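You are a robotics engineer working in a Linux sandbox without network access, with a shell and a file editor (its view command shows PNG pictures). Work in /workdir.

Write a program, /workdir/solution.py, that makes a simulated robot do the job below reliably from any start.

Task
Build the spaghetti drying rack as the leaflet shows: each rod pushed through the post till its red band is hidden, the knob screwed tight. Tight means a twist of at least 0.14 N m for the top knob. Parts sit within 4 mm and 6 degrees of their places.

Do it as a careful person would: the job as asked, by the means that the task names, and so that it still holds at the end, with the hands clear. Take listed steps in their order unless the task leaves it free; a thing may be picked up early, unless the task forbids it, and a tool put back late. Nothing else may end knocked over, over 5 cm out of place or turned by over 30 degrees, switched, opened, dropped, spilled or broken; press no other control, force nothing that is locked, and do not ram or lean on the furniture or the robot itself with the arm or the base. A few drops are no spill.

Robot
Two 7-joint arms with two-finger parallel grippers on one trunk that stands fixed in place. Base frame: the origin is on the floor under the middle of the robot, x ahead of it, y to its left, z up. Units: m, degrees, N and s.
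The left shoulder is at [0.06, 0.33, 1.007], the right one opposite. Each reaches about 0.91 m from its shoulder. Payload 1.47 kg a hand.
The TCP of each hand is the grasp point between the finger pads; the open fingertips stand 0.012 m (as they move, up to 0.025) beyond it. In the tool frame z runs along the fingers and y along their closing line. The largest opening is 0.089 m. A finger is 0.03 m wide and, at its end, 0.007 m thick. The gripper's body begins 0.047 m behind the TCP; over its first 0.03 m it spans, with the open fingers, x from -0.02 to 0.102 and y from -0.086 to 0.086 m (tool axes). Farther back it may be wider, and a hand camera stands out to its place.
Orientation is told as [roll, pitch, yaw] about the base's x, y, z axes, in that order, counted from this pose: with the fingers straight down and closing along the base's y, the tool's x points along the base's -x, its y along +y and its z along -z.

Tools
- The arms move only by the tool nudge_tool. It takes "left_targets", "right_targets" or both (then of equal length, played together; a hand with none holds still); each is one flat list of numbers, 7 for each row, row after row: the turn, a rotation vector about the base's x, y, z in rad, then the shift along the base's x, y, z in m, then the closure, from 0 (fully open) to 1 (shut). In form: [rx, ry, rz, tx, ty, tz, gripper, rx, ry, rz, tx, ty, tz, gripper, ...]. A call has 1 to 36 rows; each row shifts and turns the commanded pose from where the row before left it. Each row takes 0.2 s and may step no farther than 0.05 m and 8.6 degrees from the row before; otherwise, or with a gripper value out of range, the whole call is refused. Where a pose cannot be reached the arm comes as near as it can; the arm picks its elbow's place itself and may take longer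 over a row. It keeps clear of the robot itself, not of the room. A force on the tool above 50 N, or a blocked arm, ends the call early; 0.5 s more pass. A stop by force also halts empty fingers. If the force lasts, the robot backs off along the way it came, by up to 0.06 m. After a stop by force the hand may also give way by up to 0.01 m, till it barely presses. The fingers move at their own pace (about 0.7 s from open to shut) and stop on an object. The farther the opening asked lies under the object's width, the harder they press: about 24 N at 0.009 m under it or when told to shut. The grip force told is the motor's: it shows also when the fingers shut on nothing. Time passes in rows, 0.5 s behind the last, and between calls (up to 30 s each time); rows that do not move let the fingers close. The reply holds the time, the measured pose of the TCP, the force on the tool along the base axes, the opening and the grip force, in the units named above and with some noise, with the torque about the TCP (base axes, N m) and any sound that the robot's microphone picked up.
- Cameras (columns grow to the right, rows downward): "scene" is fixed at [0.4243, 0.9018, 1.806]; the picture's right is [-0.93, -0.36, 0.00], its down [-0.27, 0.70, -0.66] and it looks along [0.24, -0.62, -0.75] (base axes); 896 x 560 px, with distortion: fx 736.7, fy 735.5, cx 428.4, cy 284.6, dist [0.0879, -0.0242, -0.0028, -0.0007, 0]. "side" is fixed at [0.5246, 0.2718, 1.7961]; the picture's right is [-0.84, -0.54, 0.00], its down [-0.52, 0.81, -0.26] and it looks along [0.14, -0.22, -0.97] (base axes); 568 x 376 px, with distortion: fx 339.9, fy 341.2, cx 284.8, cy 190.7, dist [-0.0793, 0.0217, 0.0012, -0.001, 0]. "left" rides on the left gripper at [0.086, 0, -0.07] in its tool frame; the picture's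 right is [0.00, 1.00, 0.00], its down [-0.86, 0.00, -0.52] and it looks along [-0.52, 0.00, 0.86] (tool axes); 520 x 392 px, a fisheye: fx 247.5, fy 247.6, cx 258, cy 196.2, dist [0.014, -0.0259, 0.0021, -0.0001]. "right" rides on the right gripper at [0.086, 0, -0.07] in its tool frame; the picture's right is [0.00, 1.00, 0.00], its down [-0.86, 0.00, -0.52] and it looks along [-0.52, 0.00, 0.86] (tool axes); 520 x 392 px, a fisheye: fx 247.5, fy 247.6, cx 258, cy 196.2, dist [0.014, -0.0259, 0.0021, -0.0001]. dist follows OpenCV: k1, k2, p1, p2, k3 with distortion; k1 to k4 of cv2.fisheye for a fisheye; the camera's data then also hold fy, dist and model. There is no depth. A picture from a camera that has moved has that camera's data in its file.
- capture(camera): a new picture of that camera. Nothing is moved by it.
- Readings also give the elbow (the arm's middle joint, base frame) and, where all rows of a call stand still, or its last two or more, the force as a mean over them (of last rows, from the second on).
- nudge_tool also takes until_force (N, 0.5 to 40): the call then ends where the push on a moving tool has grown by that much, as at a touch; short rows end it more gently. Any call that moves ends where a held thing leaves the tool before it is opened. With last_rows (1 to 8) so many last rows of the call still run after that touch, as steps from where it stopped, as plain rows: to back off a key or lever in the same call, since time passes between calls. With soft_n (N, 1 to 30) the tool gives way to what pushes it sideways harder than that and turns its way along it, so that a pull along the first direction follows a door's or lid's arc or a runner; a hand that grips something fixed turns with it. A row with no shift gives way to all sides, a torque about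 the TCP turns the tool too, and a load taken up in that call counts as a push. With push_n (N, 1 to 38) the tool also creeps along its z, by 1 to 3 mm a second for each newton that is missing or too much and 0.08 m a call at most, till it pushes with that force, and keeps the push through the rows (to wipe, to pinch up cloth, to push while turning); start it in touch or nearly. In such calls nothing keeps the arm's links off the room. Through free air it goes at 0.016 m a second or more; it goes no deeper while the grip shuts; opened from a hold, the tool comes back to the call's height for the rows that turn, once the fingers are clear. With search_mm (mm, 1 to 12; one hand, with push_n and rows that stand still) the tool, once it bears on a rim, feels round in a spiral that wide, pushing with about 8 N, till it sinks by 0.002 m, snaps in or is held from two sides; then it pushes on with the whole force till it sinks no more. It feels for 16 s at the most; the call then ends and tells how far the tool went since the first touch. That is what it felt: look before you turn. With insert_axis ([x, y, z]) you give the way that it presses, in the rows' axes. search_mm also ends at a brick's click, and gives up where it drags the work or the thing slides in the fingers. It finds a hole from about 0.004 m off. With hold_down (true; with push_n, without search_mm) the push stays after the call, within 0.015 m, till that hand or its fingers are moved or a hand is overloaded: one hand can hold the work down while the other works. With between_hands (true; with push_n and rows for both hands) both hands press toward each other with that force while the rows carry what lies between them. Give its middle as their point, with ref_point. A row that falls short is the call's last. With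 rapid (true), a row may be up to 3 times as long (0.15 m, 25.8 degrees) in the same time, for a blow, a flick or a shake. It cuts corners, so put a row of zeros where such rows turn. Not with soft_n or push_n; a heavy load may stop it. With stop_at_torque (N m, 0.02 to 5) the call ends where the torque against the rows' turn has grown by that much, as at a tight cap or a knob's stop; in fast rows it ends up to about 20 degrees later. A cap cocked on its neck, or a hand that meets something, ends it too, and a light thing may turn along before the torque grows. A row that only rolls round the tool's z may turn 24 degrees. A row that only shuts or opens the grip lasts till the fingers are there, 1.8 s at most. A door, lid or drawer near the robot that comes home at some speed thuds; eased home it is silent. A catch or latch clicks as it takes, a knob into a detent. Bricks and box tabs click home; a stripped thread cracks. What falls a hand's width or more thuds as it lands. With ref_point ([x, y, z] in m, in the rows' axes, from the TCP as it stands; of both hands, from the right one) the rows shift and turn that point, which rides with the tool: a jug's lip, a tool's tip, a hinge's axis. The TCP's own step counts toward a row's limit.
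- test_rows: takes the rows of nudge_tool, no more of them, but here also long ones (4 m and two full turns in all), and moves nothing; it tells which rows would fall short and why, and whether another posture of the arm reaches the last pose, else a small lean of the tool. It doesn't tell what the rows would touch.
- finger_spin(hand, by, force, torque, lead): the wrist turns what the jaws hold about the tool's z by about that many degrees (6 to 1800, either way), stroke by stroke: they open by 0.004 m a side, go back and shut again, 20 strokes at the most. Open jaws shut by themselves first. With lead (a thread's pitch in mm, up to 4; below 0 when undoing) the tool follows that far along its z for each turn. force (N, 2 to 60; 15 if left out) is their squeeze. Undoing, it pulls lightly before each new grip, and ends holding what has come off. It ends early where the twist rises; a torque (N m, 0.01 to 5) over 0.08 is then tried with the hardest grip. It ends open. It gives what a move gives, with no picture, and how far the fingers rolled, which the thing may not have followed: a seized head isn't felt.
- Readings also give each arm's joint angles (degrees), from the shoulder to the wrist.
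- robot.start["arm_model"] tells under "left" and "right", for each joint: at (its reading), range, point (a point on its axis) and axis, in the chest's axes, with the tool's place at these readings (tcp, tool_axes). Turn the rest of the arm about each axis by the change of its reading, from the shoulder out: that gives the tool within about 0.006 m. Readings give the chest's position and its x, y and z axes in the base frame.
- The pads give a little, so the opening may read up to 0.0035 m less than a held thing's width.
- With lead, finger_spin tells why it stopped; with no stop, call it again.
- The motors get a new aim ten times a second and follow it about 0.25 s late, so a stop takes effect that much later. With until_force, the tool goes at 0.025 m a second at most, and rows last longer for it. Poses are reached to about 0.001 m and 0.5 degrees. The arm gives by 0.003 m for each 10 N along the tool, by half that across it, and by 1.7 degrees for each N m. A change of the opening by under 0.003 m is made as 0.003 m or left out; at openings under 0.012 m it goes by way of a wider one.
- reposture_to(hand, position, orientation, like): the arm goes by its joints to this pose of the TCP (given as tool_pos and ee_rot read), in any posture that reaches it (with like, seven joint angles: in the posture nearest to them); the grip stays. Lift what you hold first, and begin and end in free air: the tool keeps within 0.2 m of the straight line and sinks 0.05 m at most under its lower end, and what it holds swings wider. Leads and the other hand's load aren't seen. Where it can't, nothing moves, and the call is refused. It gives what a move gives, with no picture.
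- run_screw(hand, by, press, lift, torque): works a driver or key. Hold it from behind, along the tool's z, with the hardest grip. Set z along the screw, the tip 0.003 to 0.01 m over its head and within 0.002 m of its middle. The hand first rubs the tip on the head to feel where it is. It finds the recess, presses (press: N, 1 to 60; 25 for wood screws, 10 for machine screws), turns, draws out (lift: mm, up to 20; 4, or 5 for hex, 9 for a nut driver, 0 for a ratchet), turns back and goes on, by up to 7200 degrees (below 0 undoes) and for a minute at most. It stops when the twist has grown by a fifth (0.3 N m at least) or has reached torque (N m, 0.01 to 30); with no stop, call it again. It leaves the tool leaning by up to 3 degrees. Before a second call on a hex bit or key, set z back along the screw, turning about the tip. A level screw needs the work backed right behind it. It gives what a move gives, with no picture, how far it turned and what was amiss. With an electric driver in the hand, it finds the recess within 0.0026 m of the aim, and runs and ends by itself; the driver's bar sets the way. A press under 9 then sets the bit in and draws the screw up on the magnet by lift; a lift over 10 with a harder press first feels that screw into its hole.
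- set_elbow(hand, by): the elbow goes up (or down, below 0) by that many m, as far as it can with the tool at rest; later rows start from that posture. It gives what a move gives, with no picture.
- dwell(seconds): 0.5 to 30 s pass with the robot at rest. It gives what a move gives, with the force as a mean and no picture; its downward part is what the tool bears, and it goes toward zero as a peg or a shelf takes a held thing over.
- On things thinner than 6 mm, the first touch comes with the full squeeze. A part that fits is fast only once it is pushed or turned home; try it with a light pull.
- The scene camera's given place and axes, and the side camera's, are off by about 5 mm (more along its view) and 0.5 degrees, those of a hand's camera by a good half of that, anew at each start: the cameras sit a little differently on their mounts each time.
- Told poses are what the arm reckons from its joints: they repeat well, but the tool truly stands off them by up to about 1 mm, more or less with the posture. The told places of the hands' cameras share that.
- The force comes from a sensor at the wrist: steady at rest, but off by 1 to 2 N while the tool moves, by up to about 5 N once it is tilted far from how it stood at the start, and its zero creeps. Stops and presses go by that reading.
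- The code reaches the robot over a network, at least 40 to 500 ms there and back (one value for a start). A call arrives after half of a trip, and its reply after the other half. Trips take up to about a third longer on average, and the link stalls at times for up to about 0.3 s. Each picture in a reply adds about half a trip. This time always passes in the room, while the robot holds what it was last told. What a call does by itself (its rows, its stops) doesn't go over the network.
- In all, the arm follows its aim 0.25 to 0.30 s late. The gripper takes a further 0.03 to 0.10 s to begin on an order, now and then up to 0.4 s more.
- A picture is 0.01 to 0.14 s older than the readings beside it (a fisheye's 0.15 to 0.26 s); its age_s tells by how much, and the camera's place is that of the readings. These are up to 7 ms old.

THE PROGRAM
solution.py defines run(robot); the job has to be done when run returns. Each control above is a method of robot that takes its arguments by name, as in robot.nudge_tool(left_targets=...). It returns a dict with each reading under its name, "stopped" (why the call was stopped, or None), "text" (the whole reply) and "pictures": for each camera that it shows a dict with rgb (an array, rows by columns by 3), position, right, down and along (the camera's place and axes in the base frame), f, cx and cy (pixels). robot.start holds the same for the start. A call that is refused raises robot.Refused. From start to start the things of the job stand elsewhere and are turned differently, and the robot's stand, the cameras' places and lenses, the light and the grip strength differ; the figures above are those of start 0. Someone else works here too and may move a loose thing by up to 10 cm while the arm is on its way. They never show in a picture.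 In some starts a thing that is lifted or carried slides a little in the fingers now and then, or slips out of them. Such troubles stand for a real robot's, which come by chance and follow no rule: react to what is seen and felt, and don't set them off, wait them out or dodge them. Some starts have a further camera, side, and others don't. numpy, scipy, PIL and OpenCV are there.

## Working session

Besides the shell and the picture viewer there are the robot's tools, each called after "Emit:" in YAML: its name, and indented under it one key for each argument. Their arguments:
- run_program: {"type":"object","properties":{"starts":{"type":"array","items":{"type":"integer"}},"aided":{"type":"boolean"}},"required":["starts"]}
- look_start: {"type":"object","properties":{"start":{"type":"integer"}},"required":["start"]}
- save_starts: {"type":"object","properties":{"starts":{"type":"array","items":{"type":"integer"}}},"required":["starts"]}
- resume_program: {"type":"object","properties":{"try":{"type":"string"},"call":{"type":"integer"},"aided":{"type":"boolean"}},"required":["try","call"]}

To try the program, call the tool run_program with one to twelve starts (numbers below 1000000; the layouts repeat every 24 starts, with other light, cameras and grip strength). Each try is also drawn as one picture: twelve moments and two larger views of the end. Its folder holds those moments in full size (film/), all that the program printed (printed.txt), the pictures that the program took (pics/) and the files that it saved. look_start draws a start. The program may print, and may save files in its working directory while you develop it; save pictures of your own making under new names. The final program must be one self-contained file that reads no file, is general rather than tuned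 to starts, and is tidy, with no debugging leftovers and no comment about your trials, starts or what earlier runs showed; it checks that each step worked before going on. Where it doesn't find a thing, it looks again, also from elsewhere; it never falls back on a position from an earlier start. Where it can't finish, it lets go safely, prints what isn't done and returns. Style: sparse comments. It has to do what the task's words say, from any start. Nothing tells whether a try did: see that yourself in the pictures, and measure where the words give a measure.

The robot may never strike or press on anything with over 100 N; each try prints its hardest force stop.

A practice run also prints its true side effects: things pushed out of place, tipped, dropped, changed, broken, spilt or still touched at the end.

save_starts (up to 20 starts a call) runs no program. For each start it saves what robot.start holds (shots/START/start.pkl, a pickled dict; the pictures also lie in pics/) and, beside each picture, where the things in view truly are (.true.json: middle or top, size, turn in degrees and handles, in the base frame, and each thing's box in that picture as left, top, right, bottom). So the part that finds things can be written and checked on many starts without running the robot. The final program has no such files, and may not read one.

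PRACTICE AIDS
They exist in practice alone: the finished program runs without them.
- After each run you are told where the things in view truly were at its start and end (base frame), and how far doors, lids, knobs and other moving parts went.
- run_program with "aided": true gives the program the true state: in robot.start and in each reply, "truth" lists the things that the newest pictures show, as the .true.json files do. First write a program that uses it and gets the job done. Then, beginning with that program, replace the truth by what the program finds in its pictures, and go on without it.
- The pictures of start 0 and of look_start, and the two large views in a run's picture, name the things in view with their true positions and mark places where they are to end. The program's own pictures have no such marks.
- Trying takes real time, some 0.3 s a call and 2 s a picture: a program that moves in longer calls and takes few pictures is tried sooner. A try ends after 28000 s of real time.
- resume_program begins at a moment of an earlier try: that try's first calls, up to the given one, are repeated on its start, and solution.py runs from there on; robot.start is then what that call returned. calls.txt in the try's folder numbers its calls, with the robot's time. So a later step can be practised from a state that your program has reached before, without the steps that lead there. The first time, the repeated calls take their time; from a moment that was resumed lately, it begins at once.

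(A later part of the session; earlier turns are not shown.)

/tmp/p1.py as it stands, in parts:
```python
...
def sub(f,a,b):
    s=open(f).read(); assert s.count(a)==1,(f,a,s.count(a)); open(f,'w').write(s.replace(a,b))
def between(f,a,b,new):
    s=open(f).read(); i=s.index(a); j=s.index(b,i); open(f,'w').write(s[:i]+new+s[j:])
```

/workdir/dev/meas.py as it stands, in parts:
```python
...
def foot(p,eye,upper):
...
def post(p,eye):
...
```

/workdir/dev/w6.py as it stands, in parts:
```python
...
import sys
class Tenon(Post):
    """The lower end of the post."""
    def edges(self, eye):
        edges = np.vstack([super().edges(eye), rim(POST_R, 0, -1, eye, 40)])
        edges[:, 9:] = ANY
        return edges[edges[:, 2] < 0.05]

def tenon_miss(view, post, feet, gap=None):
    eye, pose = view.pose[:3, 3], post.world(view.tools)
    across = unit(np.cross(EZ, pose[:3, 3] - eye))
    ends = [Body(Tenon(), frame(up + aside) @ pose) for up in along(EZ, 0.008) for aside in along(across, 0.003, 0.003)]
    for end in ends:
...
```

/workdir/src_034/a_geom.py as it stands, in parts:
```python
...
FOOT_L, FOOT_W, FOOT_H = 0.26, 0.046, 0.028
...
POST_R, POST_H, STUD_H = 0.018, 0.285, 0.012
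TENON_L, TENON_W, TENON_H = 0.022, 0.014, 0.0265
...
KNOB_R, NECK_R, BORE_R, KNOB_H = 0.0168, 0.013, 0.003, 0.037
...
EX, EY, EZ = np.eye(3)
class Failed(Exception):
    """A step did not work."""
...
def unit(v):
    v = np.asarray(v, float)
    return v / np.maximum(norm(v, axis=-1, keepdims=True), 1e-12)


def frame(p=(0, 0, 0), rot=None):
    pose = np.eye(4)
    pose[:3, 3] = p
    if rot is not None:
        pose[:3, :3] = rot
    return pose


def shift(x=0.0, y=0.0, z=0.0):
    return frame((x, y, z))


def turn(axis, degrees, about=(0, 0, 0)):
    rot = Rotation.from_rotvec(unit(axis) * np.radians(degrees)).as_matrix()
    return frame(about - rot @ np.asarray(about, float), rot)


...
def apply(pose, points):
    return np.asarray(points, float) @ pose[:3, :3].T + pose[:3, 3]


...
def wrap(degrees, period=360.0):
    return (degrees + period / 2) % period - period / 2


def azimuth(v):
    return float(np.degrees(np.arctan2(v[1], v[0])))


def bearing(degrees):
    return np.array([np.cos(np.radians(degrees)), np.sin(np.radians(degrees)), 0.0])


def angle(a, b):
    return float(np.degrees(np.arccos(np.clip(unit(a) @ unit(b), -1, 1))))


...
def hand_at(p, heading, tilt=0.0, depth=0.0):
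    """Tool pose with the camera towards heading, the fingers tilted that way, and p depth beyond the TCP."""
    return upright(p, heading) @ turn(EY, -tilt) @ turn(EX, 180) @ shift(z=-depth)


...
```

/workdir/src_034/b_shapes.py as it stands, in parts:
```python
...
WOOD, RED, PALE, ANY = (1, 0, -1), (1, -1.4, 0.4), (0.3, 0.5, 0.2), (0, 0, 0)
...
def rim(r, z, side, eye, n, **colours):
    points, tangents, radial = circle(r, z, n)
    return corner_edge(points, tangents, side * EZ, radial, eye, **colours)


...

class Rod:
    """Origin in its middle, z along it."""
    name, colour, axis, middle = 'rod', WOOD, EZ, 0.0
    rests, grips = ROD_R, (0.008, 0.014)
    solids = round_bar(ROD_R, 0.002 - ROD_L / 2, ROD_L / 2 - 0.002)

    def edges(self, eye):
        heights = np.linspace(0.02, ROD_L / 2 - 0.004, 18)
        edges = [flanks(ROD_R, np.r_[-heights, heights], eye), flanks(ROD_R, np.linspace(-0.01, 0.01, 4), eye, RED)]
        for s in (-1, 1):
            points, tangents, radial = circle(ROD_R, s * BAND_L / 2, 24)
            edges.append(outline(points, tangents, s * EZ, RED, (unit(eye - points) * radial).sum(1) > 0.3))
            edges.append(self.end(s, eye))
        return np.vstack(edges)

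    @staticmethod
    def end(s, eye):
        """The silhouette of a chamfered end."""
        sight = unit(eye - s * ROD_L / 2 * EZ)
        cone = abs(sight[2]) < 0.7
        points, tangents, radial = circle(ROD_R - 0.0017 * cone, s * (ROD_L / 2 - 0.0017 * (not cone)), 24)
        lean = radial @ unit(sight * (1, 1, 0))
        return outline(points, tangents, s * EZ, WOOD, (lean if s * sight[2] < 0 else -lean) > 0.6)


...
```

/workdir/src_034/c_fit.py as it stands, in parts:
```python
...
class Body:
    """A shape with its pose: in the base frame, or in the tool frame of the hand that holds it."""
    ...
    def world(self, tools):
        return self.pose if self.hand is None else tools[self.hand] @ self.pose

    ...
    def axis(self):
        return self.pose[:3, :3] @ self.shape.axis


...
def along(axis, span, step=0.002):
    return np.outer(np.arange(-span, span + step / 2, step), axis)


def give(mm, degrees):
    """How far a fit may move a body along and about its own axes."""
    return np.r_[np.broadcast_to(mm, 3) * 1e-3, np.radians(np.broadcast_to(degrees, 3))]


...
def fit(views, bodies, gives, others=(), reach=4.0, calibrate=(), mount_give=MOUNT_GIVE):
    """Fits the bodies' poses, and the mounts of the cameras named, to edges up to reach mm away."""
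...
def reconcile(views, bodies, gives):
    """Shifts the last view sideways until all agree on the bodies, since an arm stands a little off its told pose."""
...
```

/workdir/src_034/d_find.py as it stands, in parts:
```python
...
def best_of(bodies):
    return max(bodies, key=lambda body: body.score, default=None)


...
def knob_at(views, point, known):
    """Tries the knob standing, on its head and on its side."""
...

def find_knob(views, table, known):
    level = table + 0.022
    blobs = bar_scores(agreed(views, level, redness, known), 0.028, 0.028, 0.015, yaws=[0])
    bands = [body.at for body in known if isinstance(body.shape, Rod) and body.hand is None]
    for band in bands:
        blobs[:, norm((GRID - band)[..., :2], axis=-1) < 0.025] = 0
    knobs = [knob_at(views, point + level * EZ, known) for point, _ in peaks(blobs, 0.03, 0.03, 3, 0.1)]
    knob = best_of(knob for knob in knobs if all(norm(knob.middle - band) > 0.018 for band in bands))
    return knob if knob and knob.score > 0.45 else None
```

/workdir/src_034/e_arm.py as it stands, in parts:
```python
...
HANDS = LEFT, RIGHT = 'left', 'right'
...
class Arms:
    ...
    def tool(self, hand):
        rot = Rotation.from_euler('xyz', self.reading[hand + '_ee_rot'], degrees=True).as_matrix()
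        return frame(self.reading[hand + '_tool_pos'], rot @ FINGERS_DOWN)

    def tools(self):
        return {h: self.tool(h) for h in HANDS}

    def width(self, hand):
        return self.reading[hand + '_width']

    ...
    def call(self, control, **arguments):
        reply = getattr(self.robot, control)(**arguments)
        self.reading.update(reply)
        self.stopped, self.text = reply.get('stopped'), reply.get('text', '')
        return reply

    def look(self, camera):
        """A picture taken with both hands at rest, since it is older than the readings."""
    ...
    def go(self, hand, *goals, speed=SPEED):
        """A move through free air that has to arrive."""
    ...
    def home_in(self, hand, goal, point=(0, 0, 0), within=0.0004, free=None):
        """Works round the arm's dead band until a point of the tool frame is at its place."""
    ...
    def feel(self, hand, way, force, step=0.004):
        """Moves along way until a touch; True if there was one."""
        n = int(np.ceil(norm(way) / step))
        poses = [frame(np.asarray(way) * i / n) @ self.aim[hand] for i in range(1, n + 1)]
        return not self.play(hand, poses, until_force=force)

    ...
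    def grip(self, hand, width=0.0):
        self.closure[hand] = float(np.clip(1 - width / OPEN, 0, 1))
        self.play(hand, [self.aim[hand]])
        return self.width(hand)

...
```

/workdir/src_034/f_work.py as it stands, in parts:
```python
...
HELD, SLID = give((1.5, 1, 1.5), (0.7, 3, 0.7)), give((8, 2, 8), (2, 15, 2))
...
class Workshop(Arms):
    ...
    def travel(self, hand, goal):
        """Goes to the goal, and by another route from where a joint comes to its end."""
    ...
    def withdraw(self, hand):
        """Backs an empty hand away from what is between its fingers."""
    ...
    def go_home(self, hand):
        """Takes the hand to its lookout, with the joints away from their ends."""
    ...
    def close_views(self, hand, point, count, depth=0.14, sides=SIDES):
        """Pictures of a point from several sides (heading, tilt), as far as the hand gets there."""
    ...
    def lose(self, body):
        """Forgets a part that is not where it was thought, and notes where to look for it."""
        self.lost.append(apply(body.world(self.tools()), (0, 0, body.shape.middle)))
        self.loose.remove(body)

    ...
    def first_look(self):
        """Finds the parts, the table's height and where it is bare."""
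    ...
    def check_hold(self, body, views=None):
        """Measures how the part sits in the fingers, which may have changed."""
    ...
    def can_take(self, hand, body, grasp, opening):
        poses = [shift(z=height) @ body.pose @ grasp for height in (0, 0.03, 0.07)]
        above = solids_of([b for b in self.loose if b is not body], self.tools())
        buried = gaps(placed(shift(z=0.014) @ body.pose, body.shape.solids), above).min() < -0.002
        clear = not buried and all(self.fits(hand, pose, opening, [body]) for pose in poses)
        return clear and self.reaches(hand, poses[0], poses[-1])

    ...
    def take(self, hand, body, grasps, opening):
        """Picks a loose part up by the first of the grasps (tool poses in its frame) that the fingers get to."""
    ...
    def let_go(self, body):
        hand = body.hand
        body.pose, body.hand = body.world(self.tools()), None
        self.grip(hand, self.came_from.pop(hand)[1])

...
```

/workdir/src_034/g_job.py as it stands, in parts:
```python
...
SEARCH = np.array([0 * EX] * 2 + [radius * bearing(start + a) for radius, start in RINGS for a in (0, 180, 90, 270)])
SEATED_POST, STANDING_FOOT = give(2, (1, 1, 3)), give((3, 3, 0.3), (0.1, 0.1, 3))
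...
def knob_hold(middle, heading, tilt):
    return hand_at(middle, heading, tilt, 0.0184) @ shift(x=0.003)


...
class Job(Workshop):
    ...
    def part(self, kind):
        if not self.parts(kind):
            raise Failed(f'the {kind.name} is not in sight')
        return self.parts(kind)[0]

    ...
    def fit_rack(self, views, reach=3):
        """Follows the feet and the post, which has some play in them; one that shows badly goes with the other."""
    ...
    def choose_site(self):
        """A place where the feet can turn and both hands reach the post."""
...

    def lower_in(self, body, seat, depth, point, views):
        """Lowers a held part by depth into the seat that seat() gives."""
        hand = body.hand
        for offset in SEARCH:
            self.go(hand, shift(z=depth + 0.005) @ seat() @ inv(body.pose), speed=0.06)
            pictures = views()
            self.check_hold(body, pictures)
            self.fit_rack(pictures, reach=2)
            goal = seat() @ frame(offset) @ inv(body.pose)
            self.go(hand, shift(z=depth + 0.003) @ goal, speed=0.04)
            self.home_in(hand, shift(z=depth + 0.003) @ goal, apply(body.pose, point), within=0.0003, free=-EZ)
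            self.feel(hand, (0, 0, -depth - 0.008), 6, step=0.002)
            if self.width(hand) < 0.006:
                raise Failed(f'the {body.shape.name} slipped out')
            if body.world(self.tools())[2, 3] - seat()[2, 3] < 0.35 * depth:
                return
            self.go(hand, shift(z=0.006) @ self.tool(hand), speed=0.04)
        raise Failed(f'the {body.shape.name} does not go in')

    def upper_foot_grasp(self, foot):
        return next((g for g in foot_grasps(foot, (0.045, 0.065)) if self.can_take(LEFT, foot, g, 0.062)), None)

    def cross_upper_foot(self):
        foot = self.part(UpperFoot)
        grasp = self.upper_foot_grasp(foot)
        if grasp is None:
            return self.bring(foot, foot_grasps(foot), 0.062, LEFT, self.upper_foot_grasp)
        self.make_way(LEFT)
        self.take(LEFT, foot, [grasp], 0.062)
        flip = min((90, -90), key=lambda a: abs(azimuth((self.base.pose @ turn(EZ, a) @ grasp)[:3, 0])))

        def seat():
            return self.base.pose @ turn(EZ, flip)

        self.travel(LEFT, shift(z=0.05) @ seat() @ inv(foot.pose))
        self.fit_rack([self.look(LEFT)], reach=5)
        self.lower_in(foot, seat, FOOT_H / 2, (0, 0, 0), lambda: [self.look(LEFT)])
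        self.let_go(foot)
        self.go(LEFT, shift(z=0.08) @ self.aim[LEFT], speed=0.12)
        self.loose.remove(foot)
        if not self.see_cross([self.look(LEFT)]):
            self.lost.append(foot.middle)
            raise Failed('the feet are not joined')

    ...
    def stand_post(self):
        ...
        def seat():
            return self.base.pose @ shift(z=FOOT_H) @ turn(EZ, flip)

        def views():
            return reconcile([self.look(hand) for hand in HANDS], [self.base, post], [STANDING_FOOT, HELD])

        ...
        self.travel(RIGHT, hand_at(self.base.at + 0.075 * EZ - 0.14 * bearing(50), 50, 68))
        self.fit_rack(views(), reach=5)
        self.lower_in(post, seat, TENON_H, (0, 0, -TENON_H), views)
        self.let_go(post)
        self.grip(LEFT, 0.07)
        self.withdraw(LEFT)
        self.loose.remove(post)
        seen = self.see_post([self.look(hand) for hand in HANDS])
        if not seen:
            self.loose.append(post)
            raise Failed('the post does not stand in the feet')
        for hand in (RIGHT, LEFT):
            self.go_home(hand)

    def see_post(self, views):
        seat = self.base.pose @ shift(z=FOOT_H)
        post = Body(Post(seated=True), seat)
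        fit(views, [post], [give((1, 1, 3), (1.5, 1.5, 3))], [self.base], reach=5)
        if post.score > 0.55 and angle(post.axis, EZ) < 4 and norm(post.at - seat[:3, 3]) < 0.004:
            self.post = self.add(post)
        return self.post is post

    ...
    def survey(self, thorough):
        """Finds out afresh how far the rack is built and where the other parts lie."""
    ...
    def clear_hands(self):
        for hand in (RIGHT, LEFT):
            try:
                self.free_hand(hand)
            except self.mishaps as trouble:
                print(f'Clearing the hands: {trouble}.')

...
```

```bash
cd /workdir; cat > /tmp/e1.py <<'E'
exec(open('/tmp/p1.py').read())
sub('src/b_shapes.py','''class Rod:
''','''class Tenon(Post):
    """The post's lower end, as it shows against the feet's wood."""

    def edges(self, eye):
        edges = np.vstack([super().edges(eye), rim(POST_R, 0, -1, eye, 40)])
        edges[:, 9:] = ANY
        return edges[edges[:, 2] < 0.05]


class Rod:
''')
sub('src/d_find.py','''def find_knob(''','''def tenon_error(views, post, feet):
    """How much farther the mortise lies from the held post's tip than their poses say."""
    slopes, errors = [np.diag((1 / 4, 1 / 4, 1 / 1.5))], [np.zeros(3)]
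    for view in views:
        pose = post.world(view.tools)
        sight = unit(feet.at + FOOT_H * EZ - view.pose[:3, 3])
        across = unit(np.cross(EZ, sight))
        tenons = [Body(Tenon(), frame(up + aside) @ pose)
                  for up in along(EZ, 0.008) for aside in along(across, 0.006, 0.003)]
        for tenon in tenons:
            fit([view], [tenon], [give(2, 0.3)], reach=2)
        tenon, cross = best_of(tenons), Body(feet.shape, feet.pose)
        fit([view], [cross], [give(4, 0.3)], [tenon], reach=5)
        fit([view], [cross], [give(2, 1)], [tenon], reach=1.5)
        if min(tenon.score, cross.score) > 0.6:
            error = apply(cross.pose - feet.pose, FOOT_H * EZ) - apply(tenon.pose - pose, -TENON_H * EZ)
            slopes.append(np.array([across / 0.3, np.cross(sight, across) / 0.9]))
            errors.append(slopes[-1] @ error)
    return np.linalg.lstsq(np.vstack(slopes), np.concatenate(errors), rcond=None)[0]


def find_knob(''')
between('src/g_job.py','    def lower_in(','    def upper_foot_grasp','''    def lower_in(self, body, seat, depth, point, sight):
        """Lowers a held part by depth into the seat that seat() gives; sight() looks and gives a shift for the aim."""
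        hand = body.hand

        def short():
            return body.world(self.tools())[2, 3] - seat()[2, 3]

        for offset in SEARCH:
            self.go(hand, shift(z=depth + 0.006) @ seat() @ inv(body.pose), speed=0.06)
            goal = frame(sight()) @ seat() @ frame(offset) @ inv(body.pose)
            self.go(hand, shift(z=depth + 0.003) @ goal, speed=0.04)
            self.home_in(hand, shift(z=depth + 0.003) @ goal, apply(body.pose, point), within=0.0003, free=-EZ)
            for force in (6, 14):
                if short() > 0.003:
                    self.feel(hand, (0, 0, -short() - 0.005), force, step=0.002)
            if self.width(hand) < 0.006:
                raise Failed(f'the {body.shape.name} slipped out')
            if short() < 0.35 * depth:
                return
            self.go(hand, shift(z=depth + 0.005 - short()) @ self.tool(hand), speed=0.04)
        raise Failed(f'the {body.shape.name} does not go in')

''')
sub('src/g_job.py','''        self.travel(LEFT, shift(z=0.05) @ seat() @ inv(foot.pose))
''','''        def sight():
            views = [self.look(LEFT)]
            self.check_hold(foot, views)
            self.fit_rack(views, reach=2)
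            return np.zeros(3)

        self.travel(LEFT, shift(z=0.05) @ seat() @ inv(foot.pose))
''')
sub('src/g_job.py','(0, 0, 0), lambda: [self.look(LEFT)])','(0, 0, 0), sight)')
between('src/g_job.py','''        def views():
            return reconcile''','''        if not seen:''','''        def both_views():
            return reconcile([self.look(hand) for hand in HANDS], [self.base, post], [STANDING_FOOT, HELD])

        def sight():
            self.travel(RIGHT, beside)
            views = both_views()
            self.check_hold(post, views)
            self.fit_rack(views, reach=2)
            flanking = [view for sides in FLANKS for view in self.close_views(RIGHT, seat()[:3, 3], 1, sides=sides)]
            return tenon_error(views[1:] + flanking, post, self.base) * (1, 1, 0)

        beside = hand_at(self.base.at + 0.075 * EZ - 0.14 * bearing(50), 50, 68)
        self.travel(LEFT, shift(z=0.065) @ seat() @ inv(post.pose))
        self.travel(RIGHT, beside)
        self.fit_rack(both_views(), reach=5)
        self.lower_in(post, seat, TENON_H, (0, 0, -TENON_H), sight)
        self.let_go(post)
        self.grip(LEFT, 0.07)
        self.withdraw(LEFT)
        views = [self.look(hand) for hand in HANDS]
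        self.fit_rack(views, reach=5)
        self.loose.remove(post)
        seen = self.see_post(views)
''')
sub('src/g_job.py','RINGS = ','FLANKS = ((15, 68), (25, 68), (35, 68)), ((95, 68), (85, 68), (75, 68))\nRINGS = ')
E
python3 /tmp/e1.py; grep -n "def apply" -A3 src/a_geom.py
cat > dev/x30.py <<'E'
_te=tenon_error
def tenon_error(views,post,feet):
    r=_te(views,post,feet)
    def f(e): return np.round(np.array([e@bearing(45),e@bearing(135),e[2]])*1e3,1)
    print('  tenon',f(r),'heads',[round(azimuth(v.tools[RIGHT][:3,0])) for v in views],*[f(_te([v],post,feet)) for v in views]); return r
_ns2=Job.next_step
def ns2(self):
    r=_ns2(self)
    return (None,None) if self.post else r
Job.next_step=ns2
E
sh dev/mk.sh dev/x30.py; python3 -c "import solution"
```

```text
57:def apply(pose, points):
58-    return np.asarray(points, float) @ pose[:3, :3].T + pose[:3, 3]
59-
60-
```

Emit:
run_program:
  starts: [200,159,161,136,160,174]

```text
start 200: the program ran to its end; ended at 384 s after 256 calls; force stops 0; side effects: none; picture: runs/035_start200/film.png
truly, at the start (base frame, m): lower foot middle [0.766, 0.075, 0.754], turned -89.0 degrees; upper foot middle [0.782, 0.275, 0.762], turned 0.0 degrees; rack post middle [0.751, 0.371, 0.766], turned -90.0 degrees; drying rod middle [0.748, -0.166, 0.766], turned -13.0 degrees; drying rod middle [0.742, -0.194, 0.766], turned -13.0 degrees; drying rod middle [0.735, -0.223, 0.766], turned -13.0 degrees; drying rod middle [0.728, -0.251, 0.766], turned -13.0 degrees; drying rod middle [0.721, -0.28, 0.766], turned -13.0 degrees; drying rod middle [0.715, -0.307, 0.766], turned -13.0 degrees; drying rod middle [0.708, -0.335, 0.766], turned -13.0 degrees; drying rod middle [0.701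, -0.365, 0.766], turned -13.0 degrees; drying rod middle [0.695, -0.392, 0.766], turned -13.0 degrees; top knob middle [0.607, 0.165, 0.758], turned -42.0 degrees; post board middle [0.75, 0.32, 0.751], turned -90.0 degrees; rod board middle [0.721, -0.28, 0.753], turned -103.0 degrees
truly, at the end (base frame, m): lower foot middle [0.616, 0.088, 0.754], turned 45.0 degrees; upper foot middle [0.616, 0.088, 0.754], turned -45.0 degrees; rack post middle [0.616, 0.088, 0.903], turned -135.0 degrees; drying rod middle [0.748, -0.166, 0.766], turned -13.0 degrees; drying rod middle [0.742, -0.194, 0.766], turned -13.0 degrees; drying rod middle [0.735, -0.223, 0.766], turned -13.0 degrees; drying rod middle [0.728, -0.251, 0.766], turned -13.0 degrees; drying rod middle [0.721, -0.28, 0.766], turned -13.0 degrees; drying rod middle [0.715, -0.307, 0.766], turned -13.0 degrees; drying rod middle [0.708, -0.335, 0.766], turned -13.0 degrees; drying rod middle [0.701, -0.365, 0.766], turned -13.0 degrees; drying rod middle [0.695, -0.392, 0.766], turned -13.0 degrees; top knob middle [0.764, 0.463, 0.758], turned 175.0 degrees; rod board middle [0.721, -0.28, 0.753], turned -103.0 degrees; post board middle [0.75, 0.319, 0.751], turned -90.0 degrees
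The rack is built and the knob is tight.

start 159: the program ran to its end; ended at 275 s after 213 calls; force stops 0; side effects: none; picture: runs/035_start159/film.png
truly, at the start (base frame, m): lower foot middle [0.729, 0.141, 0.754], turned -94.0 degrees; upper foot middle [0.776, 0.336, 0.762], turned -176.0 degrees; rack post middle [0.691, 0.463, 0.766], turned -91.0 degrees; drying rod middle [0.731, -0.04, 0.766], turned 3.0 degrees; drying rod middle [0.732, -0.069, 0.766], turned 3.0 degrees; drying rod middle [0.734, -0.098, 0.766], turned 3.0 degrees; drying rod middle [0.735, -0.127, 0.766], turned 3.0 degrees; drying rod middle [0.737, -0.157, 0.766], turned 3.0 degrees; drying rod middle [0.738, -0.185, 0.766], turned 3.0 degrees; drying rod middle [0.74, -0.214, 0.766], turned 3.0 degrees; drying rod middle [0.741, -0.244, 0.766], turned 3.0 degrees; drying rod middle [0.743, -0.272, 0.766], turned 3.0 degrees; top knob middle [0.554, 0.322, 0.766], turned 46.0 degrees; tumbler middle [0.416, -0.714, 0.674], turned 180.0 degrees; bread roll middle [0.586, -0.699, 0.658]; bread plate middle [0.586, -0.699, 0.638], turned 180.0 degrees
truly, at the end (base frame, m): lower foot middle [0.599, 0.152, 0.754], turned -134.0 degrees; upper foot middle [0.6, 0.152, 0.754], turned 136.0 degrees; rack post middle [0.599, 0.152, 0.903], turned -135.0 degrees; drying rod middle [0.731, -0.04, 0.766], turned 3.0 degrees; drying rod middle [0.732, -0.069, 0.766], turned 3.0 degrees; drying rod middle [0.734, -0.098, 0.766], turned 3.0 degrees; drying rod middle [0.735, -0.127, 0.766], turned 3.0 degrees; drying rod middle [0.737, -0.157, 0.766], turned 3.0 degrees; drying rod middle [0.738, -0.185, 0.766], turned 3.0 degrees; drying rod middle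 [0.74, -0.214, 0.766], turned 3.0 degrees; drying rod middle [0.741, -0.244, 0.766], turned 3.0 degrees; drying rod middle [0.743, -0.272, 0.766], turned 3.0 degrees; top knob middle [0.621, 0.547, 0.758], turned 45.0 degrees; post board middle [0.69, 0.412, 0.751], turned -91.0 degrees; rod board middle [0.737, -0.156, 0.753], turned -87.0 degrees
truly, parts that move: brown carton back bottom flap turns from 90 (shut) to 0 (open) degrees: 0 at the start, 0 to 0 on the way, 0 at the end
The rack is built and the knob is tight.

start 161: the program ran to its end; ended at 357 s after 210 calls; force stops 0; side effects: none; picture: runs/035_start161/film.png
truly, at the start (base frame, m): lower foot middle [0.715, 0.098, 0.754], turned -79.0 degrees; upper foot middle [0.717, 0.326, 0.762], turned -5.0 degrees; rack post middle [0.694, 0.425, 0.766], turned -95.0 degrees; drying rod middle [0.738, -0.114, 0.766], turned -5.0 degrees; drying rod middle [0.736, -0.143, 0.766], turned -5.0 degrees; drying rod middle [0.733, -0.172, 0.766], turned -5.0 degrees; drying rod middle [0.731, -0.201, 0.766], turned -5.0 degrees; drying rod middle [0.728, -0.231, 0.766], turned -5.0 degrees; drying rod middle [0.726, -0.259, 0.766], turned -5.0 degrees; drying rod middle [0.723, -0.288, 0.766], turned -5.0 degrees; drying rod middle [0.72, -0.318, 0.766], turned -5.0 degrees; drying rod middle [0.718, -0.346, 0.766], turned -5.0 degrees; top knob middle [0.522, 0.231, 0.758], turned 113.0 degrees
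truly, at the end (base frame, m): lower foot middle [0.603, 0.121, 0.754], turned 45.0 degrees; upper foot middle [0.603, 0.121, 0.754], turned -45.0 degrees; rack post middle [0.603, 0.121, 0.903], turned -136.0 degrees; drying rod middle [0.738, -0.114, 0.766], turned -5.0 degrees; drying rod middle [0.736, -0.143, 0.766], turned -5.0 degrees; drying rod middle [0.733, -0.172, 0.766], turned -5.0 degrees; drying rod middle [0.731, -0.201, 0.766], turned -5.0 degrees; drying rod middle [0.728, -0.231, 0.766], turned -5.0 degrees; drying rod middle [0.726, -0.259, 0.766], turned -5.0 degrees; drying rod middle [0.723, -0.288, 0.766], turned -5.0 degrees; drying rod middle [0.72, -0.318, 0.766], turned -5.0 degrees; drying rod middle [0.718, -0.346, 0.766], turned -5.0 degrees; top knob middle [0.618, 0.513, 0.758], turned 27.0 degrees; post board middle [0.689, 0.373, 0.751], turned -95.0 degrees; rod board middle [0.728, -0.231, 0.753], turned -95.0 degrees
truly, parts that move: brown carton back bottom flap turns from 90 (shut) to 0 (open) degrees: 0 at the start, 0 to 0 on the way, 0 at the end
The rack is built and the knob is tight.

start 136: the program ran to its end; ended at 302 s after 230 calls; force stops 0; side effects: none; picture: runs/035_start136/film.png
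truly, at the start (base frame, m): lower foot middle [0.74, 0.105, 0.754], turned -62.0 degrees; upper foot middle [0.723, 0.327, 0.762], turned 1.0 degrees; rack post middle [0.69, 0.423, 0.766], turned -89.0 degrees; drying rod middle [0.687, -0.097, 0.766], turned -2.0 degrees; drying rod middle [0.686, -0.126, 0.766], turned -2.0 degrees; drying rod middle [0.685, -0.155, 0.766], turned -2.0 degrees; drying rod middle [0.684, -0.184, 0.766], turned -2.0 degrees; drying rod middle [0.683, -0.214, 0.766], turned -2.0 degrees; drying rod middle [0.682, -0.242, 0.766], turned -2.0 degrees; drying rod middle [0.68, -0.271, 0.766], turned -2.0 degrees; drying rod middle [0.679, -0.301, 0.766], turned -2.0 degrees; drying rod middle [0.678, -0.329, 0.766], turned -2.0 degrees; top knob middle [0.551, 0.287, 0.766], turned 139.0 degrees; post board middle [0.69, 0.372, 0.751], turned -89.0 degrees
truly, at the end (base frame, m): lower foot middle [0.598, 0.115, 0.754], turned 45.0 degrees; upper foot middle [0.598, 0.115, 0.754], turned -45.0 degrees; rack post middle [0.598, 0.115, 0.903], turned -135.0 degrees; drying rod middle [0.687, -0.097, 0.766], turned -2.0 degrees; drying rod middle [0.686, -0.126, 0.766], turned -2.0 degrees; drying rod middle [0.685, -0.155, 0.766], turned -2.0 degrees; drying rod middle [0.684, -0.184, 0.766], turned -2.0 degrees; drying rod middle [0.683, -0.214, 0.766], turned -2.0 degrees; drying rod middle [0.682, -0.242, 0.766], turned -2.0 degrees; drying rod middle [0.68, -0.271, 0.766], turned -2.0 degrees; drying rod middle [0.679, -0.301, 0.766], turned -2.0 degrees; drying rod middle [0.678, -0.329, 0.766], turned -2.0 degrees; top knob middle [0.622, 0.508, 0.758], turned 139.0 degrees; post board middle [0.69, 0.372, 0.751], turned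 -89.0 degrees; rod board middle [0.683, -0.213, 0.753], turned -92.0 degrees
truly, parts that move: brown carton left bottom flap turns from 90 (shut) to 0 (open) degrees: 0 at the start, 0 to 0 on the way, 0 at the end; brown carton back bottom flap turns from 90 (shut) to 0 (open) degrees: 0 at the start, 0 to 0 on the way, 0 at the end
The rack is built and the knob is tight.

start 160: the program ran to its end; ended at 288 s after 198 calls; force stops 0; side effects: none; picture: runs/035_start160/film.png
truly, at the start (base frame, m): lower foot middle [0.74, 0.105, 0.754], turned -62.0 degrees; upper foot middle [0.723, 0.327, 0.762], turned 1.0 degrees; rack post middle [0.69, 0.423, 0.766], turned -89.0 degrees; drying rod middle [0.687, -0.097, 0.766], turned -2.0 degrees; drying rod middle [0.686, -0.126, 0.766], turned -2.0 degrees; drying rod middle [0.685, -0.155, 0.766], turned -2.0 degrees; drying rod middle [0.684, -0.184, 0.766], turned -2.0 degrees; drying rod middle [0.683, -0.214, 0.766], turned -2.0 degrees; drying rod middle [0.682, -0.242, 0.766], turned -2.0 degrees; drying rod middle [0.68, -0.271, 0.766], turned -2.0 degrees; drying rod middle [0.679, -0.301, 0.766], turned -2.0 degrees; drying rod middle [0.678, -0.329, 0.766], turned -2.0 degrees; top knob middle [0.551, 0.287, 0.766], turned 139.0 degrees; post board middle [0.69, 0.372, 0.751], turned -89.0 degrees; rod board middle [0.683, -0.213, 0.753], turned -92.0 degrees
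truly, at the end (base frame, m): lower foot middle [0.597, 0.112, 0.754], turned 45.0 degrees; upper foot middle [0.597, 0.112, 0.754], turned -45.0 degrees; rack post middle [0.597, 0.112, 0.903], turned -135.0 degrees; drying rod middle [0.687, -0.097, 0.766], turned -2.0 degrees; drying rod middle [0.686, -0.126, 0.766], turned -2.0 degrees; drying rod middle [0.685, -0.155, 0.766], turned -2.0 degrees; drying rod middle [0.684, -0.184, 0.766], turned -2.0 degrees; drying rod middle [0.683, -0.214, 0.766], turned -2.0 degrees; drying rod middle [0.682, -0.242, 0.766], turned -2.0 degrees; drying rod middle [0.68, -0.271, 0.766], turned -2.0 degrees; drying rod middle [0.679, -0.301, 0.766], turned -2.0 degrees; drying rod middle [0.678, -0.329, 0.766], turned -2.0 degrees; top knob middle [0.622, 0.509, 0.758], turned 139.0 degrees; post board middle [0.69, 0.372, 0.751], turned -89.0 degrees; rod board middle [0.683, -0.213, 0.753], turned -92.0 degrees
truly, parts that move: brown carton left bottom flap turns from 90 (shut) to 0 (open) degrees: 0 at the start, 0 to 0 on the way, 0 at the end; brown carton back bottom flap turns from 90 (shut) to 0 (open) degrees: 0 at the start, 0 to 0 on the way, 0 at the end
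The rack is built and the knob is tight.

start 174: the program ran to its end; ended at 358 s after 235 calls; force stops 0; side effects: none; picture: runs/035_start174/film.png
truly, at the start (base frame, m): lower foot middle [0.727, 0.044, 0.754], turned -85.0 degrees; upper foot middle [0.729, 0.27, 0.762], turned 1.0 degrees; rack post middle [0.695, 0.366, 0.766], turned -89.0 degrees; drying rod middle [0.728, -0.159, 0.766], turned -2.0 degrees; drying rod middle [0.727, -0.188, 0.766], turned -2.0 degrees; drying rod middle [0.726, -0.217, 0.766], turned -2.0 degrees; drying rod middle [0.725, -0.246, 0.766], turned -2.0 degrees; drying rod middle [0.724, -0.276, 0.766], turned -2.0 degrees; drying rod middle [0.723, -0.304, 0.766], turned -2.0 degrees; drying rod middle [0.722, -0.333, 0.766], turned -2.0 degrees; drying rod middle [0.72, -0.363, 0.766], turned -2.0 degrees; drying rod middle [0.719, -0.391, 0.766], turned -2.0 degrees; top knob middle [0.547, 0.225, 0.766], turned 170.0 degrees; post board middle [0.696, 0.314, 0.751], turned -89.0 degrees
truly, at the end (base frame, m): lower foot middle [0.599, 0.054, 0.754], turned 45.0 degrees; upper foot middle [0.599, 0.054, 0.754], turned -45.0 degrees; rack post middle [0.599, 0.054, 0.903], turned -135.0 degrees; drying rod middle [0.728, -0.159, 0.766], turned -2.0 degrees; drying rod middle [0.727, -0.188, 0.766], turned -2.0 degrees; drying rod middle [0.726, -0.217, 0.766], turned -2.0 degrees; drying rod middle [0.725, -0.246, 0.766], turned -2.0 degrees; drying rod middle [0.724, -0.276, 0.766], turned -2.0 degrees; drying rod middle [0.723, -0.304, 0.766], turned -2.0 degrees; drying rod middle [0.722, -0.333, 0.766], turned -2.0 degrees; drying rod middle [0.72, -0.363, 0.766], turned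 -2.0 degrees; drying rod middle [0.719, -0.391, 0.766], turned -2.0 degrees; top knob middle [0.623, 0.454, 0.758], turned 171.0 degrees; post board middle [0.696, 0.314, 0.751], turned -89.0 degrees; rod board middle [0.724, -0.275, 0.753], turned -92.0 degrees
truly, parts that move: brown carton back bottom flap turns from 90 (shut) to 0 (open) degrees: 0 at the start, 0 to 0 on the way, 0 at the end
The rack is built and the knob is tight.
```

```bash
cd /workdir; for r in runs/035_*; do echo $r; awk '/^STEP the post/{p=1} p' $r/log.txt | grep "tenon\|feel left\|Trouble\|rack" | tail -9 | cut -c1-170; done
```

```text
runs/035_start136
  feel left 30 went 30.3 False F[-0.1  0.1  0.3]
  v33 rack 0.90 [-0.9  2.4 -0.3]mm [-0.1 -0.   0.1]deg err ?; 
  v35 rack 0.92 [ 0.  -0.  -0.2]mm [-0.1 -0.  -0. ]deg err ?; 
  tenon [ 0.1 -0.2  0.2] heads [49, 14, 95] [ 0.1 -0.2  0. ] [ 0.3 -0.3  0.1] [0.3 0.  0. ]
  feel left 34 went 27.7 True F[ 0.6 -1.1 -0.2]
  feel left 60 went 59.5 False F[ 0.3 -0.7  0.6]
  v39 rack 0.76 [-1.3 -5.9  0.2]mm [ 0.  -0.  -0.1]deg err ?; 
The rack is built and the knob is tight.
runs/035_start159
  feel left 30 went 30.4 False F[-0.1 -0.1 -0.8]
  v33 rack 0.77 [3.9 0.2 0.3]mm [ 0.  -0.  -0.2]deg err ?; 
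  v35 rack 0.75 [ 0.3 -0.6  0.1]mm [-0.  -0.  -0.1]deg err ?; 
  tenon [-3.9  0.   1.1] heads [50, 16, 95] [-1.6  0.1 -0.3] [-2.4 -0.8 -0.2] [-3.   1.2 -0.1]
  feel left 34 went 27.5 True F[ 1.8 -0.6  0.7]
  feel left 60 went 59.3 False F[ 1.7 -0.4  0.7]
  v39 rack 0.83 [-1.7  1.   0.4]mm [-0.  -0.   0.1]deg err ?; 
The rack is built and the knob is tight.
runs/035_start160
  feel left 30 went 30.8 False F[ 0.  -0.2 -0.4]
  v34 rack 0.94 [ 1.  -1.3 -0. ]mm [-0.1  0.   0.4]deg err ?; 
  v36 rack 0.95 [ 0.1 -0.3 -0. ]mm [-0.1  0.   0. ]deg err ?; 
  tenon [ 1.1 -0.2 -0.2] heads [51, 15, 94] [ 0.6 -0.2  0.1] [ 1.  -0.1  0.1] [ 0.8 -0.5  0. ]
  feel left 34 went 28.9 True F[ 1.9 -1.1  0.3]
  feel left 60 went 60.7 False F[ 1.4 -1.1 -0.2]
  v40 rack 0.84 [-1.2  2.6 -0.1]mm [-0.   0.  -0.3]deg err ?; 
The rack is built and the knob is tight.
runs/035_start161
  feel left 30 went 31.4 False F[-1.1  0.4  0.1]
  v39 rack 0.95 [-1.9  0.3  0. ]mm [ 0.  -0.  -0.1]deg err ?; 
  v41 rack 0.93 [-0.1  0.2  0. ]mm [ 0. -0. -0.]deg err ?; 
  tenon [-2.3  0.   1.1] heads [50, 15, 95] [-0.7  0.2 -0.1] [-1.  -0.8 -0.1] [-1.4  1.1 -0. ]
  feel left 34 went 27.1 True F[0.6 1.1 0.2]
  feel left 60 went 60.3 False F[0.2 1.4 0.4]
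  v45 rack 0.86 [-0.3 -0.6  0.3]mm [-0.   0.  -0.1]deg err ?; 
The rack is built and the knob is tight.
runs/035_start174
  feel left 30 went 30.0 False F[ 0.  -0.1 -0.2]
  v41 rack 0.93 [-1.5 -2.6  0.3]mm [0.  0.  0.2]deg err ?; 
  v43 rack 0.93 [-0.2 -0.3  0.3]mm [-0.   0.  -0.1]deg err ?; 
  tenon [ 2.3 -0.  -0.4] heads [50, 15, 94] [ 1.2 -0.1  0.2] [1.6 0.4 0.2] [ 2.  -0.4  0.1]
  feel left 34 went 28.7 True F[ 0.1  0.  -0.9]
  feel left 60 went 59.6 False F[ 0.5  0.2 -0.6]
  v47 rack 0.85 [-0.1  0.8 -0. ]mm [-0.  -0.   0.1]deg err ?; 
The rack is built and the knob is tight.
runs/035_start200
  feel left 30 went 31.0 False F[0.  0.3 0.3]
  v45 rack 0.86 [-5.5  0.6  0.3]mm [ 0.  -0.   0.2]deg err ?; 
  v47 rack 0.86 [-0.1  0.4  0.2]mm [ 0. -0.  0.]deg err ?; 
  tenon [-6.3 -0.7 -0.5] heads [50, 15, 95] [-5.2 -0.7 -0.8] [-5.7 -0.9 -0.6] [-6.1 -0.4 -0.6]
  feel left 34 went 28.9 True F[-0.4 -0.8 -1.6]
  feel left 60 went 59.6 False F[-0.1 -0.5 -0.8]
  v51 rack 0.85 [ 3.9  0.5 -0.4]mm [ 0. -0. -0.]deg err ?; 
The rack is built and the knob is tight.
```

```bash
cd /workdir; python3 - <<'E'
exec(open('/tmp/p1.py').read())
sub('src/g_job.py','''        views = [self.look(hand) for hand in HANDS]
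        self.fit_rack(views, reach=5)
        self.loose.remove(post)
''','''        views = both_views()
        self.fit_rack(views, reach=5)
        self.loose.remove(post)
''')
E
cat > dev/x31.py <<'E'
def _run(robot):
    J=Job(robot); J.first_look(); J.choose_site()
    def where():
        J.call('capture',camera='scene'); T=[t for t in J.reading['truth'] if t['name']=='top knob' and 'centre' in t]
        return (np.array(T[0]['centre']),T[0].get('tilt')) if T else (np.zeros(3),None)
    for h,ang in ((.008,90),(.008,135),(.015,120),(.015,60),(.025,110),(.04,90),(.04,130)):
      try:
        knob=J.part(Knob)
        views=J.close_views(LEFT,knob.middle,2,depth=.1); seen=knob_at(views,knob.middle,[b for b in J.bodies if b is not knob]); knob.pose=seen.pose
        if abs(knob.axis[2])>.7: knob.pose=frame(knob.middle)@turn(EX,0 if knob.axis[2]>0 else 180)@shift(z=-KNOB_H/2)
        lies=abs(knob.axis[2])<.7
        heads=sorted(wrap(azimuth(knob.axis)+np.array([0,180])),key=abs) if lies else (0,-35,35)
        opts=[]
        for hd in heads:
            slope=np.degrees(np.arctan2(knob.axis@bearing(hd),knob.axis[2]))
            for tilt in (0,-27,30,60):
                g=inv(knob.pose)@knob_hold(knob.middle,hd,tilt)
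                if J.can_take(LEFT,knob,g,.06):
                    for t2 in range(-25,64,4):
                        pl=knob_hold(J.site+(.02,.04,.0185+h+.004*(ang%90>0)),0,t2)@inv(g)
                        opts.append((abs(angle(pl[:3,2],EZ)-ang),len(opts),g,pl))
        _,_,g,pl=min(opts,key=lambda o:o[:2])
        J.take(LEFT,knob,[g],.06)
        J.travel(LEFT,shift(z=.03)@pl@inv(knob.pose)); J.go(LEFT,pl@inv(knob.pose),speed=.05)
        a=apply(pl,(0,0,KNOB_H/2)); J.let_go(knob); P=[where()]
        J.go(LEFT,shift(z=.07)@J.aim[LEFT]); P.append(where()); J.go_home(LEFT); P.append(where()); J.call('dwell',seconds=4); P.append(where())
        print('DROP',h,round(angle(pl[:3,2],EZ)),*[(np.round((p-a)*1e3).astype(int).tolist(),t) for p,t in P])
        J.lose(knob); J.lost=[P[-1][0]]; J.survey(False)
      except (Failed,ValueError) as e:
        print('TROUBLE',e); J.clear_hands(); J.survey(True)
    print('end'); 
E
sh dev/mk.sh dev/x31.py
```

```text
(no output)
```

Emit:
run_program:
  starts: [175,161]
  aided: true

```text
start 175: the program ran to its end; ended at 754 s after 386 calls; force stops 0; side effects: drier knob on the floor; picture: runs/036_start175/film.png
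truly, at the start (base frame, m): lower foot middle [0.708, 0.097, 0.754], turned -71.0 degrees; upper foot middle [0.732, 0.325, 0.762], turned 0.0 degrees; rack post middle [0.701, 0.421, 0.766], turned -90.0 degrees; drying rod middle [0.669, -0.147, 0.766], turned 18.0 degrees; drying rod middle [0.678, -0.174, 0.766], turned 18.0 degrees; drying rod middle [0.687, -0.202, 0.766], turned 18.0 degrees; drying rod middle [0.696, -0.23, 0.766], turned 18.0 degrees; drying rod middle [0.705, -0.259, 0.766], turned 18.0 degrees; drying rod middle [0.713, -0.285, 0.766], turned 18.0 degrees; drying rod middle [0.722, -0.313, 0.766], turned 18.0 degrees; drying rod middle [0.731, -0.342, 0.766], turned 18.0 degrees; drying rod middle [0.739, -0.368, 0.766], turned 18.0 degrees; top knob middle [0.544, 0.208, 0.758], turned 51.0 degrees; rod board middle [0.705, -0.258, 0.753], turned -72.0 degrees; post board middle [0.7, 0.37, 0.751], turned -90.0 degrees
truly, at the end (base frame, m): lower foot middle [0.708, 0.097, 0.754], turned -71.0 degrees; upper foot middle [0.732, 0.325, 0.762], turned 0.0 degrees; rack post middle [0.701, 0.421, 0.766], turned -90.0 degrees; drying rod middle [0.669, -0.147, 0.766], turned 18.0 degrees; drying rod middle [0.678, -0.174, 0.766], turned 18.0 degrees; drying rod middle [0.687, -0.202, 0.766], turned 18.0 degrees; drying rod middle [0.696, -0.23, 0.766], turned 18.0 degrees; drying rod middle [0.705, -0.259, 0.766], turned 18.0 degrees; drying rod middle [0.713, -0.285, 0.766], turned 18.0 degrees; drying rod middle [0.722, -0.313, 0.766], turned 18.0 degrees; drying rod middle [0.731, -0.342, 0.766], turned 18.0 degrees; drying rod middle [0.739, -0.368, 0.766], turned 18.0 degrees; top knob middle [-0.322, 1.109, 0.017], turned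 -156.0 degrees; post board middle [0.7, 0.37, 0.751], turned -90.0 degrees; rod board middle [0.705, -0.258, 0.753], turned -72.0 degrees
end

start 161: the program ran to its end; ended at 666 s after 338 calls; force stops 0; side effects: none; picture: runs/036_start161/film.png
truly, at the start (base frame, m): lower foot middle [0.715, 0.098, 0.754], turned -79.0 degrees; upper foot middle [0.717, 0.326, 0.762], turned -5.0 degrees; rack post middle [0.694, 0.425, 0.766], turned -95.0 degrees; drying rod middle [0.738, -0.114, 0.766], turned -5.0 degrees; drying rod middle [0.736, -0.143, 0.766], turned -5.0 degrees; drying rod middle [0.733, -0.172, 0.766], turned -5.0 degrees; drying rod middle [0.731, -0.201, 0.766], turned -5.0 degrees; drying rod middle [0.728, -0.231, 0.766], turned -5.0 degrees; drying rod middle [0.726, -0.259, 0.766], turned -5.0 degrees; drying rod middle [0.723, -0.288, 0.766], turned -5.0 degrees; drying rod middle [0.72, -0.318, 0.766], turned -5.0 degrees; drying rod middle [0.718, -0.346, 0.766], turned -5.0 degrees; top knob middle [0.522, 0.231, 0.758], turned 113.0 degrees
truly, at the end (base frame, m): lower foot middle [0.715, 0.098, 0.754], turned -79.0 degrees; upper foot middle [0.717, 0.326, 0.762], turned -5.0 degrees; rack post middle [0.694, 0.425, 0.766], turned -95.0 degrees; drying rod middle [0.738, -0.114, 0.766], turned -5.0 degrees; drying rod middle [0.736, -0.143, 0.766], turned -5.0 degrees; drying rod middle [0.733, -0.172, 0.766], turned -5.0 degrees; drying rod middle [0.731, -0.201, 0.766], turned -5.0 degrees; drying rod middle [0.728, -0.231, 0.766], turned -5.0 degrees; drying rod middle [0.726, -0.259, 0.766], turned -5.0 degrees; drying rod middle [0.723, -0.288, 0.766], turned -5.0 degrees; drying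 rod middle [0.72, -0.318, 0.766], turned -5.0 degrees; drying rod middle [0.718, -0.346, 0.766], turned -5.0 degrees; top knob middle [0.612, 0.165, 0.758], turned -4.0 degrees; post board middle [0.689, 0.374, 0.751], turned -95.0 degrees; rod board middle [0.728, -0.231, 0.753], turned -95.0 degrees
end
```

```bash
cd /workdir; grep -h "DROP\|TROUBLE\|Error\|left the tool\|^real" runs/036_*/log.txt | cut -c1-200
```

```text
TROUBLE the knob is not where it was
DROP 0.008 135 ([-18, 4, -12], 180) ([-18, 4, -12], 180) ([-18, 4, -12], 180) ([-18, 4, -12], 180)
DROP 0.015 119 ([12, -15, -20], 77) ([12, -15, -20], 77) ([12, -15, -20], 77) ([12, -15, -20], 77)
DROP 0.015 59 ([-77, -47, -20], 92) ([-77, -66, -20], 92) ([-77, -66, -20], 92) ([-77, -66, -20], 92)
DROP 0.025 110 ([16, 2, -28], 178) ([15, 2, -29], 180) ([15, 2, -29], 180) ([15, 2, -29], 180)
DROP 0.04 90 ([-108, -4, -37], 140) ([-108, -4, -37], 140) ([-108, -4, -37], 140) ([-108, -4, -37], 140)
DROP 0.04 130 ([-10, 5, -43], 180) ([-10, 5, -44], 180) ([-10, 5, -44], 180) ([-10, 5, -44], 180)
real 925
DROP 0.008 90 ([-4, 9, -9], 92) ([-4, 9, -9], 92) ([-4, 9, -9], 92) ([-4, 9, -9], 92)
DROP 0.008 135 ([17, -1, -12], 180) ([17, -1, -12], 180) ([17, -1, -12], 180) ([17, -1, -12], 180)
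TROUBLE the knob is not where it was
DROP 0.015 90 ([-9, -2, -20], 81) ([-9, -2, -20], 81) ([-9, -2, -20], 81) ([-9, -2, -20], 81)
DROP 0.025 111 ([-14, -11, -30], 77) ([-14, -11, -30], 77) ([-14, -11, -30], 77) ([-14, -11, -30], 77)
DROP 0.04 90 ([-449, 229, -688], 100) ([-938, 1015, -781], 92) ([-938, 1015, -781], 92) ([-938, 1015, -781], 92)
TROUBLE the knob is not in sight
real 979
```

```bash
cd /workdir; for r in runs/036_*; do echo $r; grep -B5 -A3 "TROUBLE the knob is not where" $r/log.txt | cut -c1-150;  done; grep -n "def knob_at" -A22 src/d_find.py; cat dev/w1.py
```

```text
runs/036_start161
  site [0.602  0.12   0.7399] room 0.1619535
  knob_at 0.82 mid [0.521 0.229 0.76 ] axis [-0.02  0.01 -1.  ]
  repose left True [-26, -7, 14, 75, -163, -72, 159] [33, -41, -21, 117, -17, 59, 4]
  v12 refit knob 0.87 [-0.7 -0.8  3.1]mm [ 0. -0. -0.]deg err [-2, -1, -1]
  v13 refit knob 0.05 [-0. -0. -0.]mm [ 0. -0. -0.]deg err [-27, 62, -1]
TROUBLE the knob is not where it was
  knob_at 0.83 mid [0.548 0.166 0.759] axis [ 0.01 -0.04 -1.  ]
  v22 survey [('upp', 0.91, [1, -1, 0]), ('low', 0.89, [1, -2, -1]), ('pos', 0.83, [-1, -2, 0]), ('kno', 0.83, [1, -2, 1])] rods 9
  knob_at 0.79 mid [0.547 0.166 0.759] axis [-0.03  0.02 -1.  ]
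runs/036_start175
  knob_at 0.29 mid [1.099 0.017 0.76 ] axis [-0.    0.01  1.  ]
  v29 survey [('rod', 0.72, [-1, 1, -2]), ('rod', 0.78, [0, 1, 0]), ('rod', 0.71, [0, 0, -1]), ('rod', 0.73, [0, 1, -2]), ('rod', 0.71, [0, 0, -1]), (
  knob_at 0.47 mid [0.636 0.094 0.753] axis [-0.07  0.01 -1.  ]
  repose left True [-160, 7, 158, 75, -173, -70, 167] [-40, -40, 19, 115, 35, 67, -34]
  v32 refit knob 0.06 [ 0.8  0.7 -0.1]mm [-0.  0. -0.]deg err [19, -87, -5]
TROUBLE the knob is not where it was
  repose left True [91, -26, -53, 77, 142, -77, -161] [33, -41, -21, 117, -17, 60, 4]
  knob_at 0.81 mid [0.618 0.183 0.759] axis [ 0.01 -0.   -1.  ]
  v41 survey [('rod', 0.78, [0, 0, 0]), ('rod', 0.79, [0, 0, 0]), ('rod', 0.77, [0, 0, -1]), ('rod', 0.79, [0, 0, -1]), ('rod', 0.75, [0, 0, -1]), ('u
110:def knob_at(views, point, known):
111-    """Tries the knob standing, on its head and on its side."""
112-    middle = shift(z=-KNOB_H / 2)
113-    ways = [frame(point), frame(point) @ turn(EX, 180)] + [lying(point, yaw) for yaw in range(0, 360, 30)]
114-    knobs = [Body(Knob(), way @ middle) for way in ways]
115-    for knob in knobs:
116-        fit(views, [knob], [give(8, (8, 8, 0.1))], known, reach=8)
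117-    return best_of(knobs)
118-
119-
120-def find_bars(views, table, shapes, known):
121-    """Finds the feet and the post; a shape that is not seen is left out."""
122-    level, candidates, found = table + FOOT_H, [], []
123-    wood = cv2.morphologyEx(agreed(views, level, woodness, known), cv2.MORPH_CLOSE, np.ones((5, 5)))
124-    for point, yaw in peaks(bar_scores(wood, 0.27, 0.041, 0.012), 0.16, 0.03, 8, 0.1):
125-        point = point + level * EZ
126-        for shape in shapes:
127-            if isinstance(shape, Post):
128-                candidates.append(post_at(views, point, yaw, known))
129-            else:
130-                candidates += [foot_at(views, shape, point, yaw + turned, known)
131-                               for turned in ((0, 90) if isinstance(shape, Cross) else (0,))]
132-    for body in sorted(candidates, key=lambda body: -body.score):
from S import *
import S,glob,sys,time as T_
class Rob:
    Refused=KeyError
def job(run):
    st=sorted(glob.glob(run+'/s*.pkl'),key=lambda s:int(s.split('/s')[-1][:-4]))[0]
    r=Rob(); r.start=dict(pickle.load(open(st,'rb'))['start']); J=restore(r,st)
    for h in HANDS:
        J.reading[h+'_tool_pos']=HOME[h][:3,3]; J.reading[h+'_ee_rot']=Rotation.from_matrix(HOME[h][:3,:3]@FINGERS_DOWN).as_euler('xyz',degrees=True)
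    return J
if __name__=='__main__':
  for run in sorted(glob.glob('../runs/029_*')+glob.glob('../runs/030_*')+glob.glob('../runs/033_*')):
    J=job(run); S._cs(J)
    if not J.parts(Knob): print(run[-3:],'no knob'); continue
    knob=J.part(Knob); out=[]; t=T_.time()
    for _ in range(4):
        if abs(knob.axis[2])>.7: knob.pose=frame(knob.middle)@turn(EX,0 if knob.axis[2]>0 else 180)@shift(z=-KNOB_H/2)
        if knob.axis[2]>.7 and J.handy(knob.at) and J.knob_grasp(knob) is not None: break
        def pick():
            for g,o,ps in J.knob_moves(knob):
                for h in HANDS:
                    if J.can_take(h,knob,g,o):
                        for p in ps:
                            if J.can_put(h,knob,p@g,o): return h,p,g
        r=pick()
        if not r: out.append('NONE'); break
        knob.pose=r[1]; out.append(f"{r[0][0]} {np.round(knob.middle[:2],2)} in{(knob.middle[0]-J.table_edge)*100:.0f} ax{np.round(knob.axis,1)}")
    if out: print(run[-3:],int(run[-3:])%24,*out,sep=' | ',end=f' {T_.time()-t:.0f}s\n')
```

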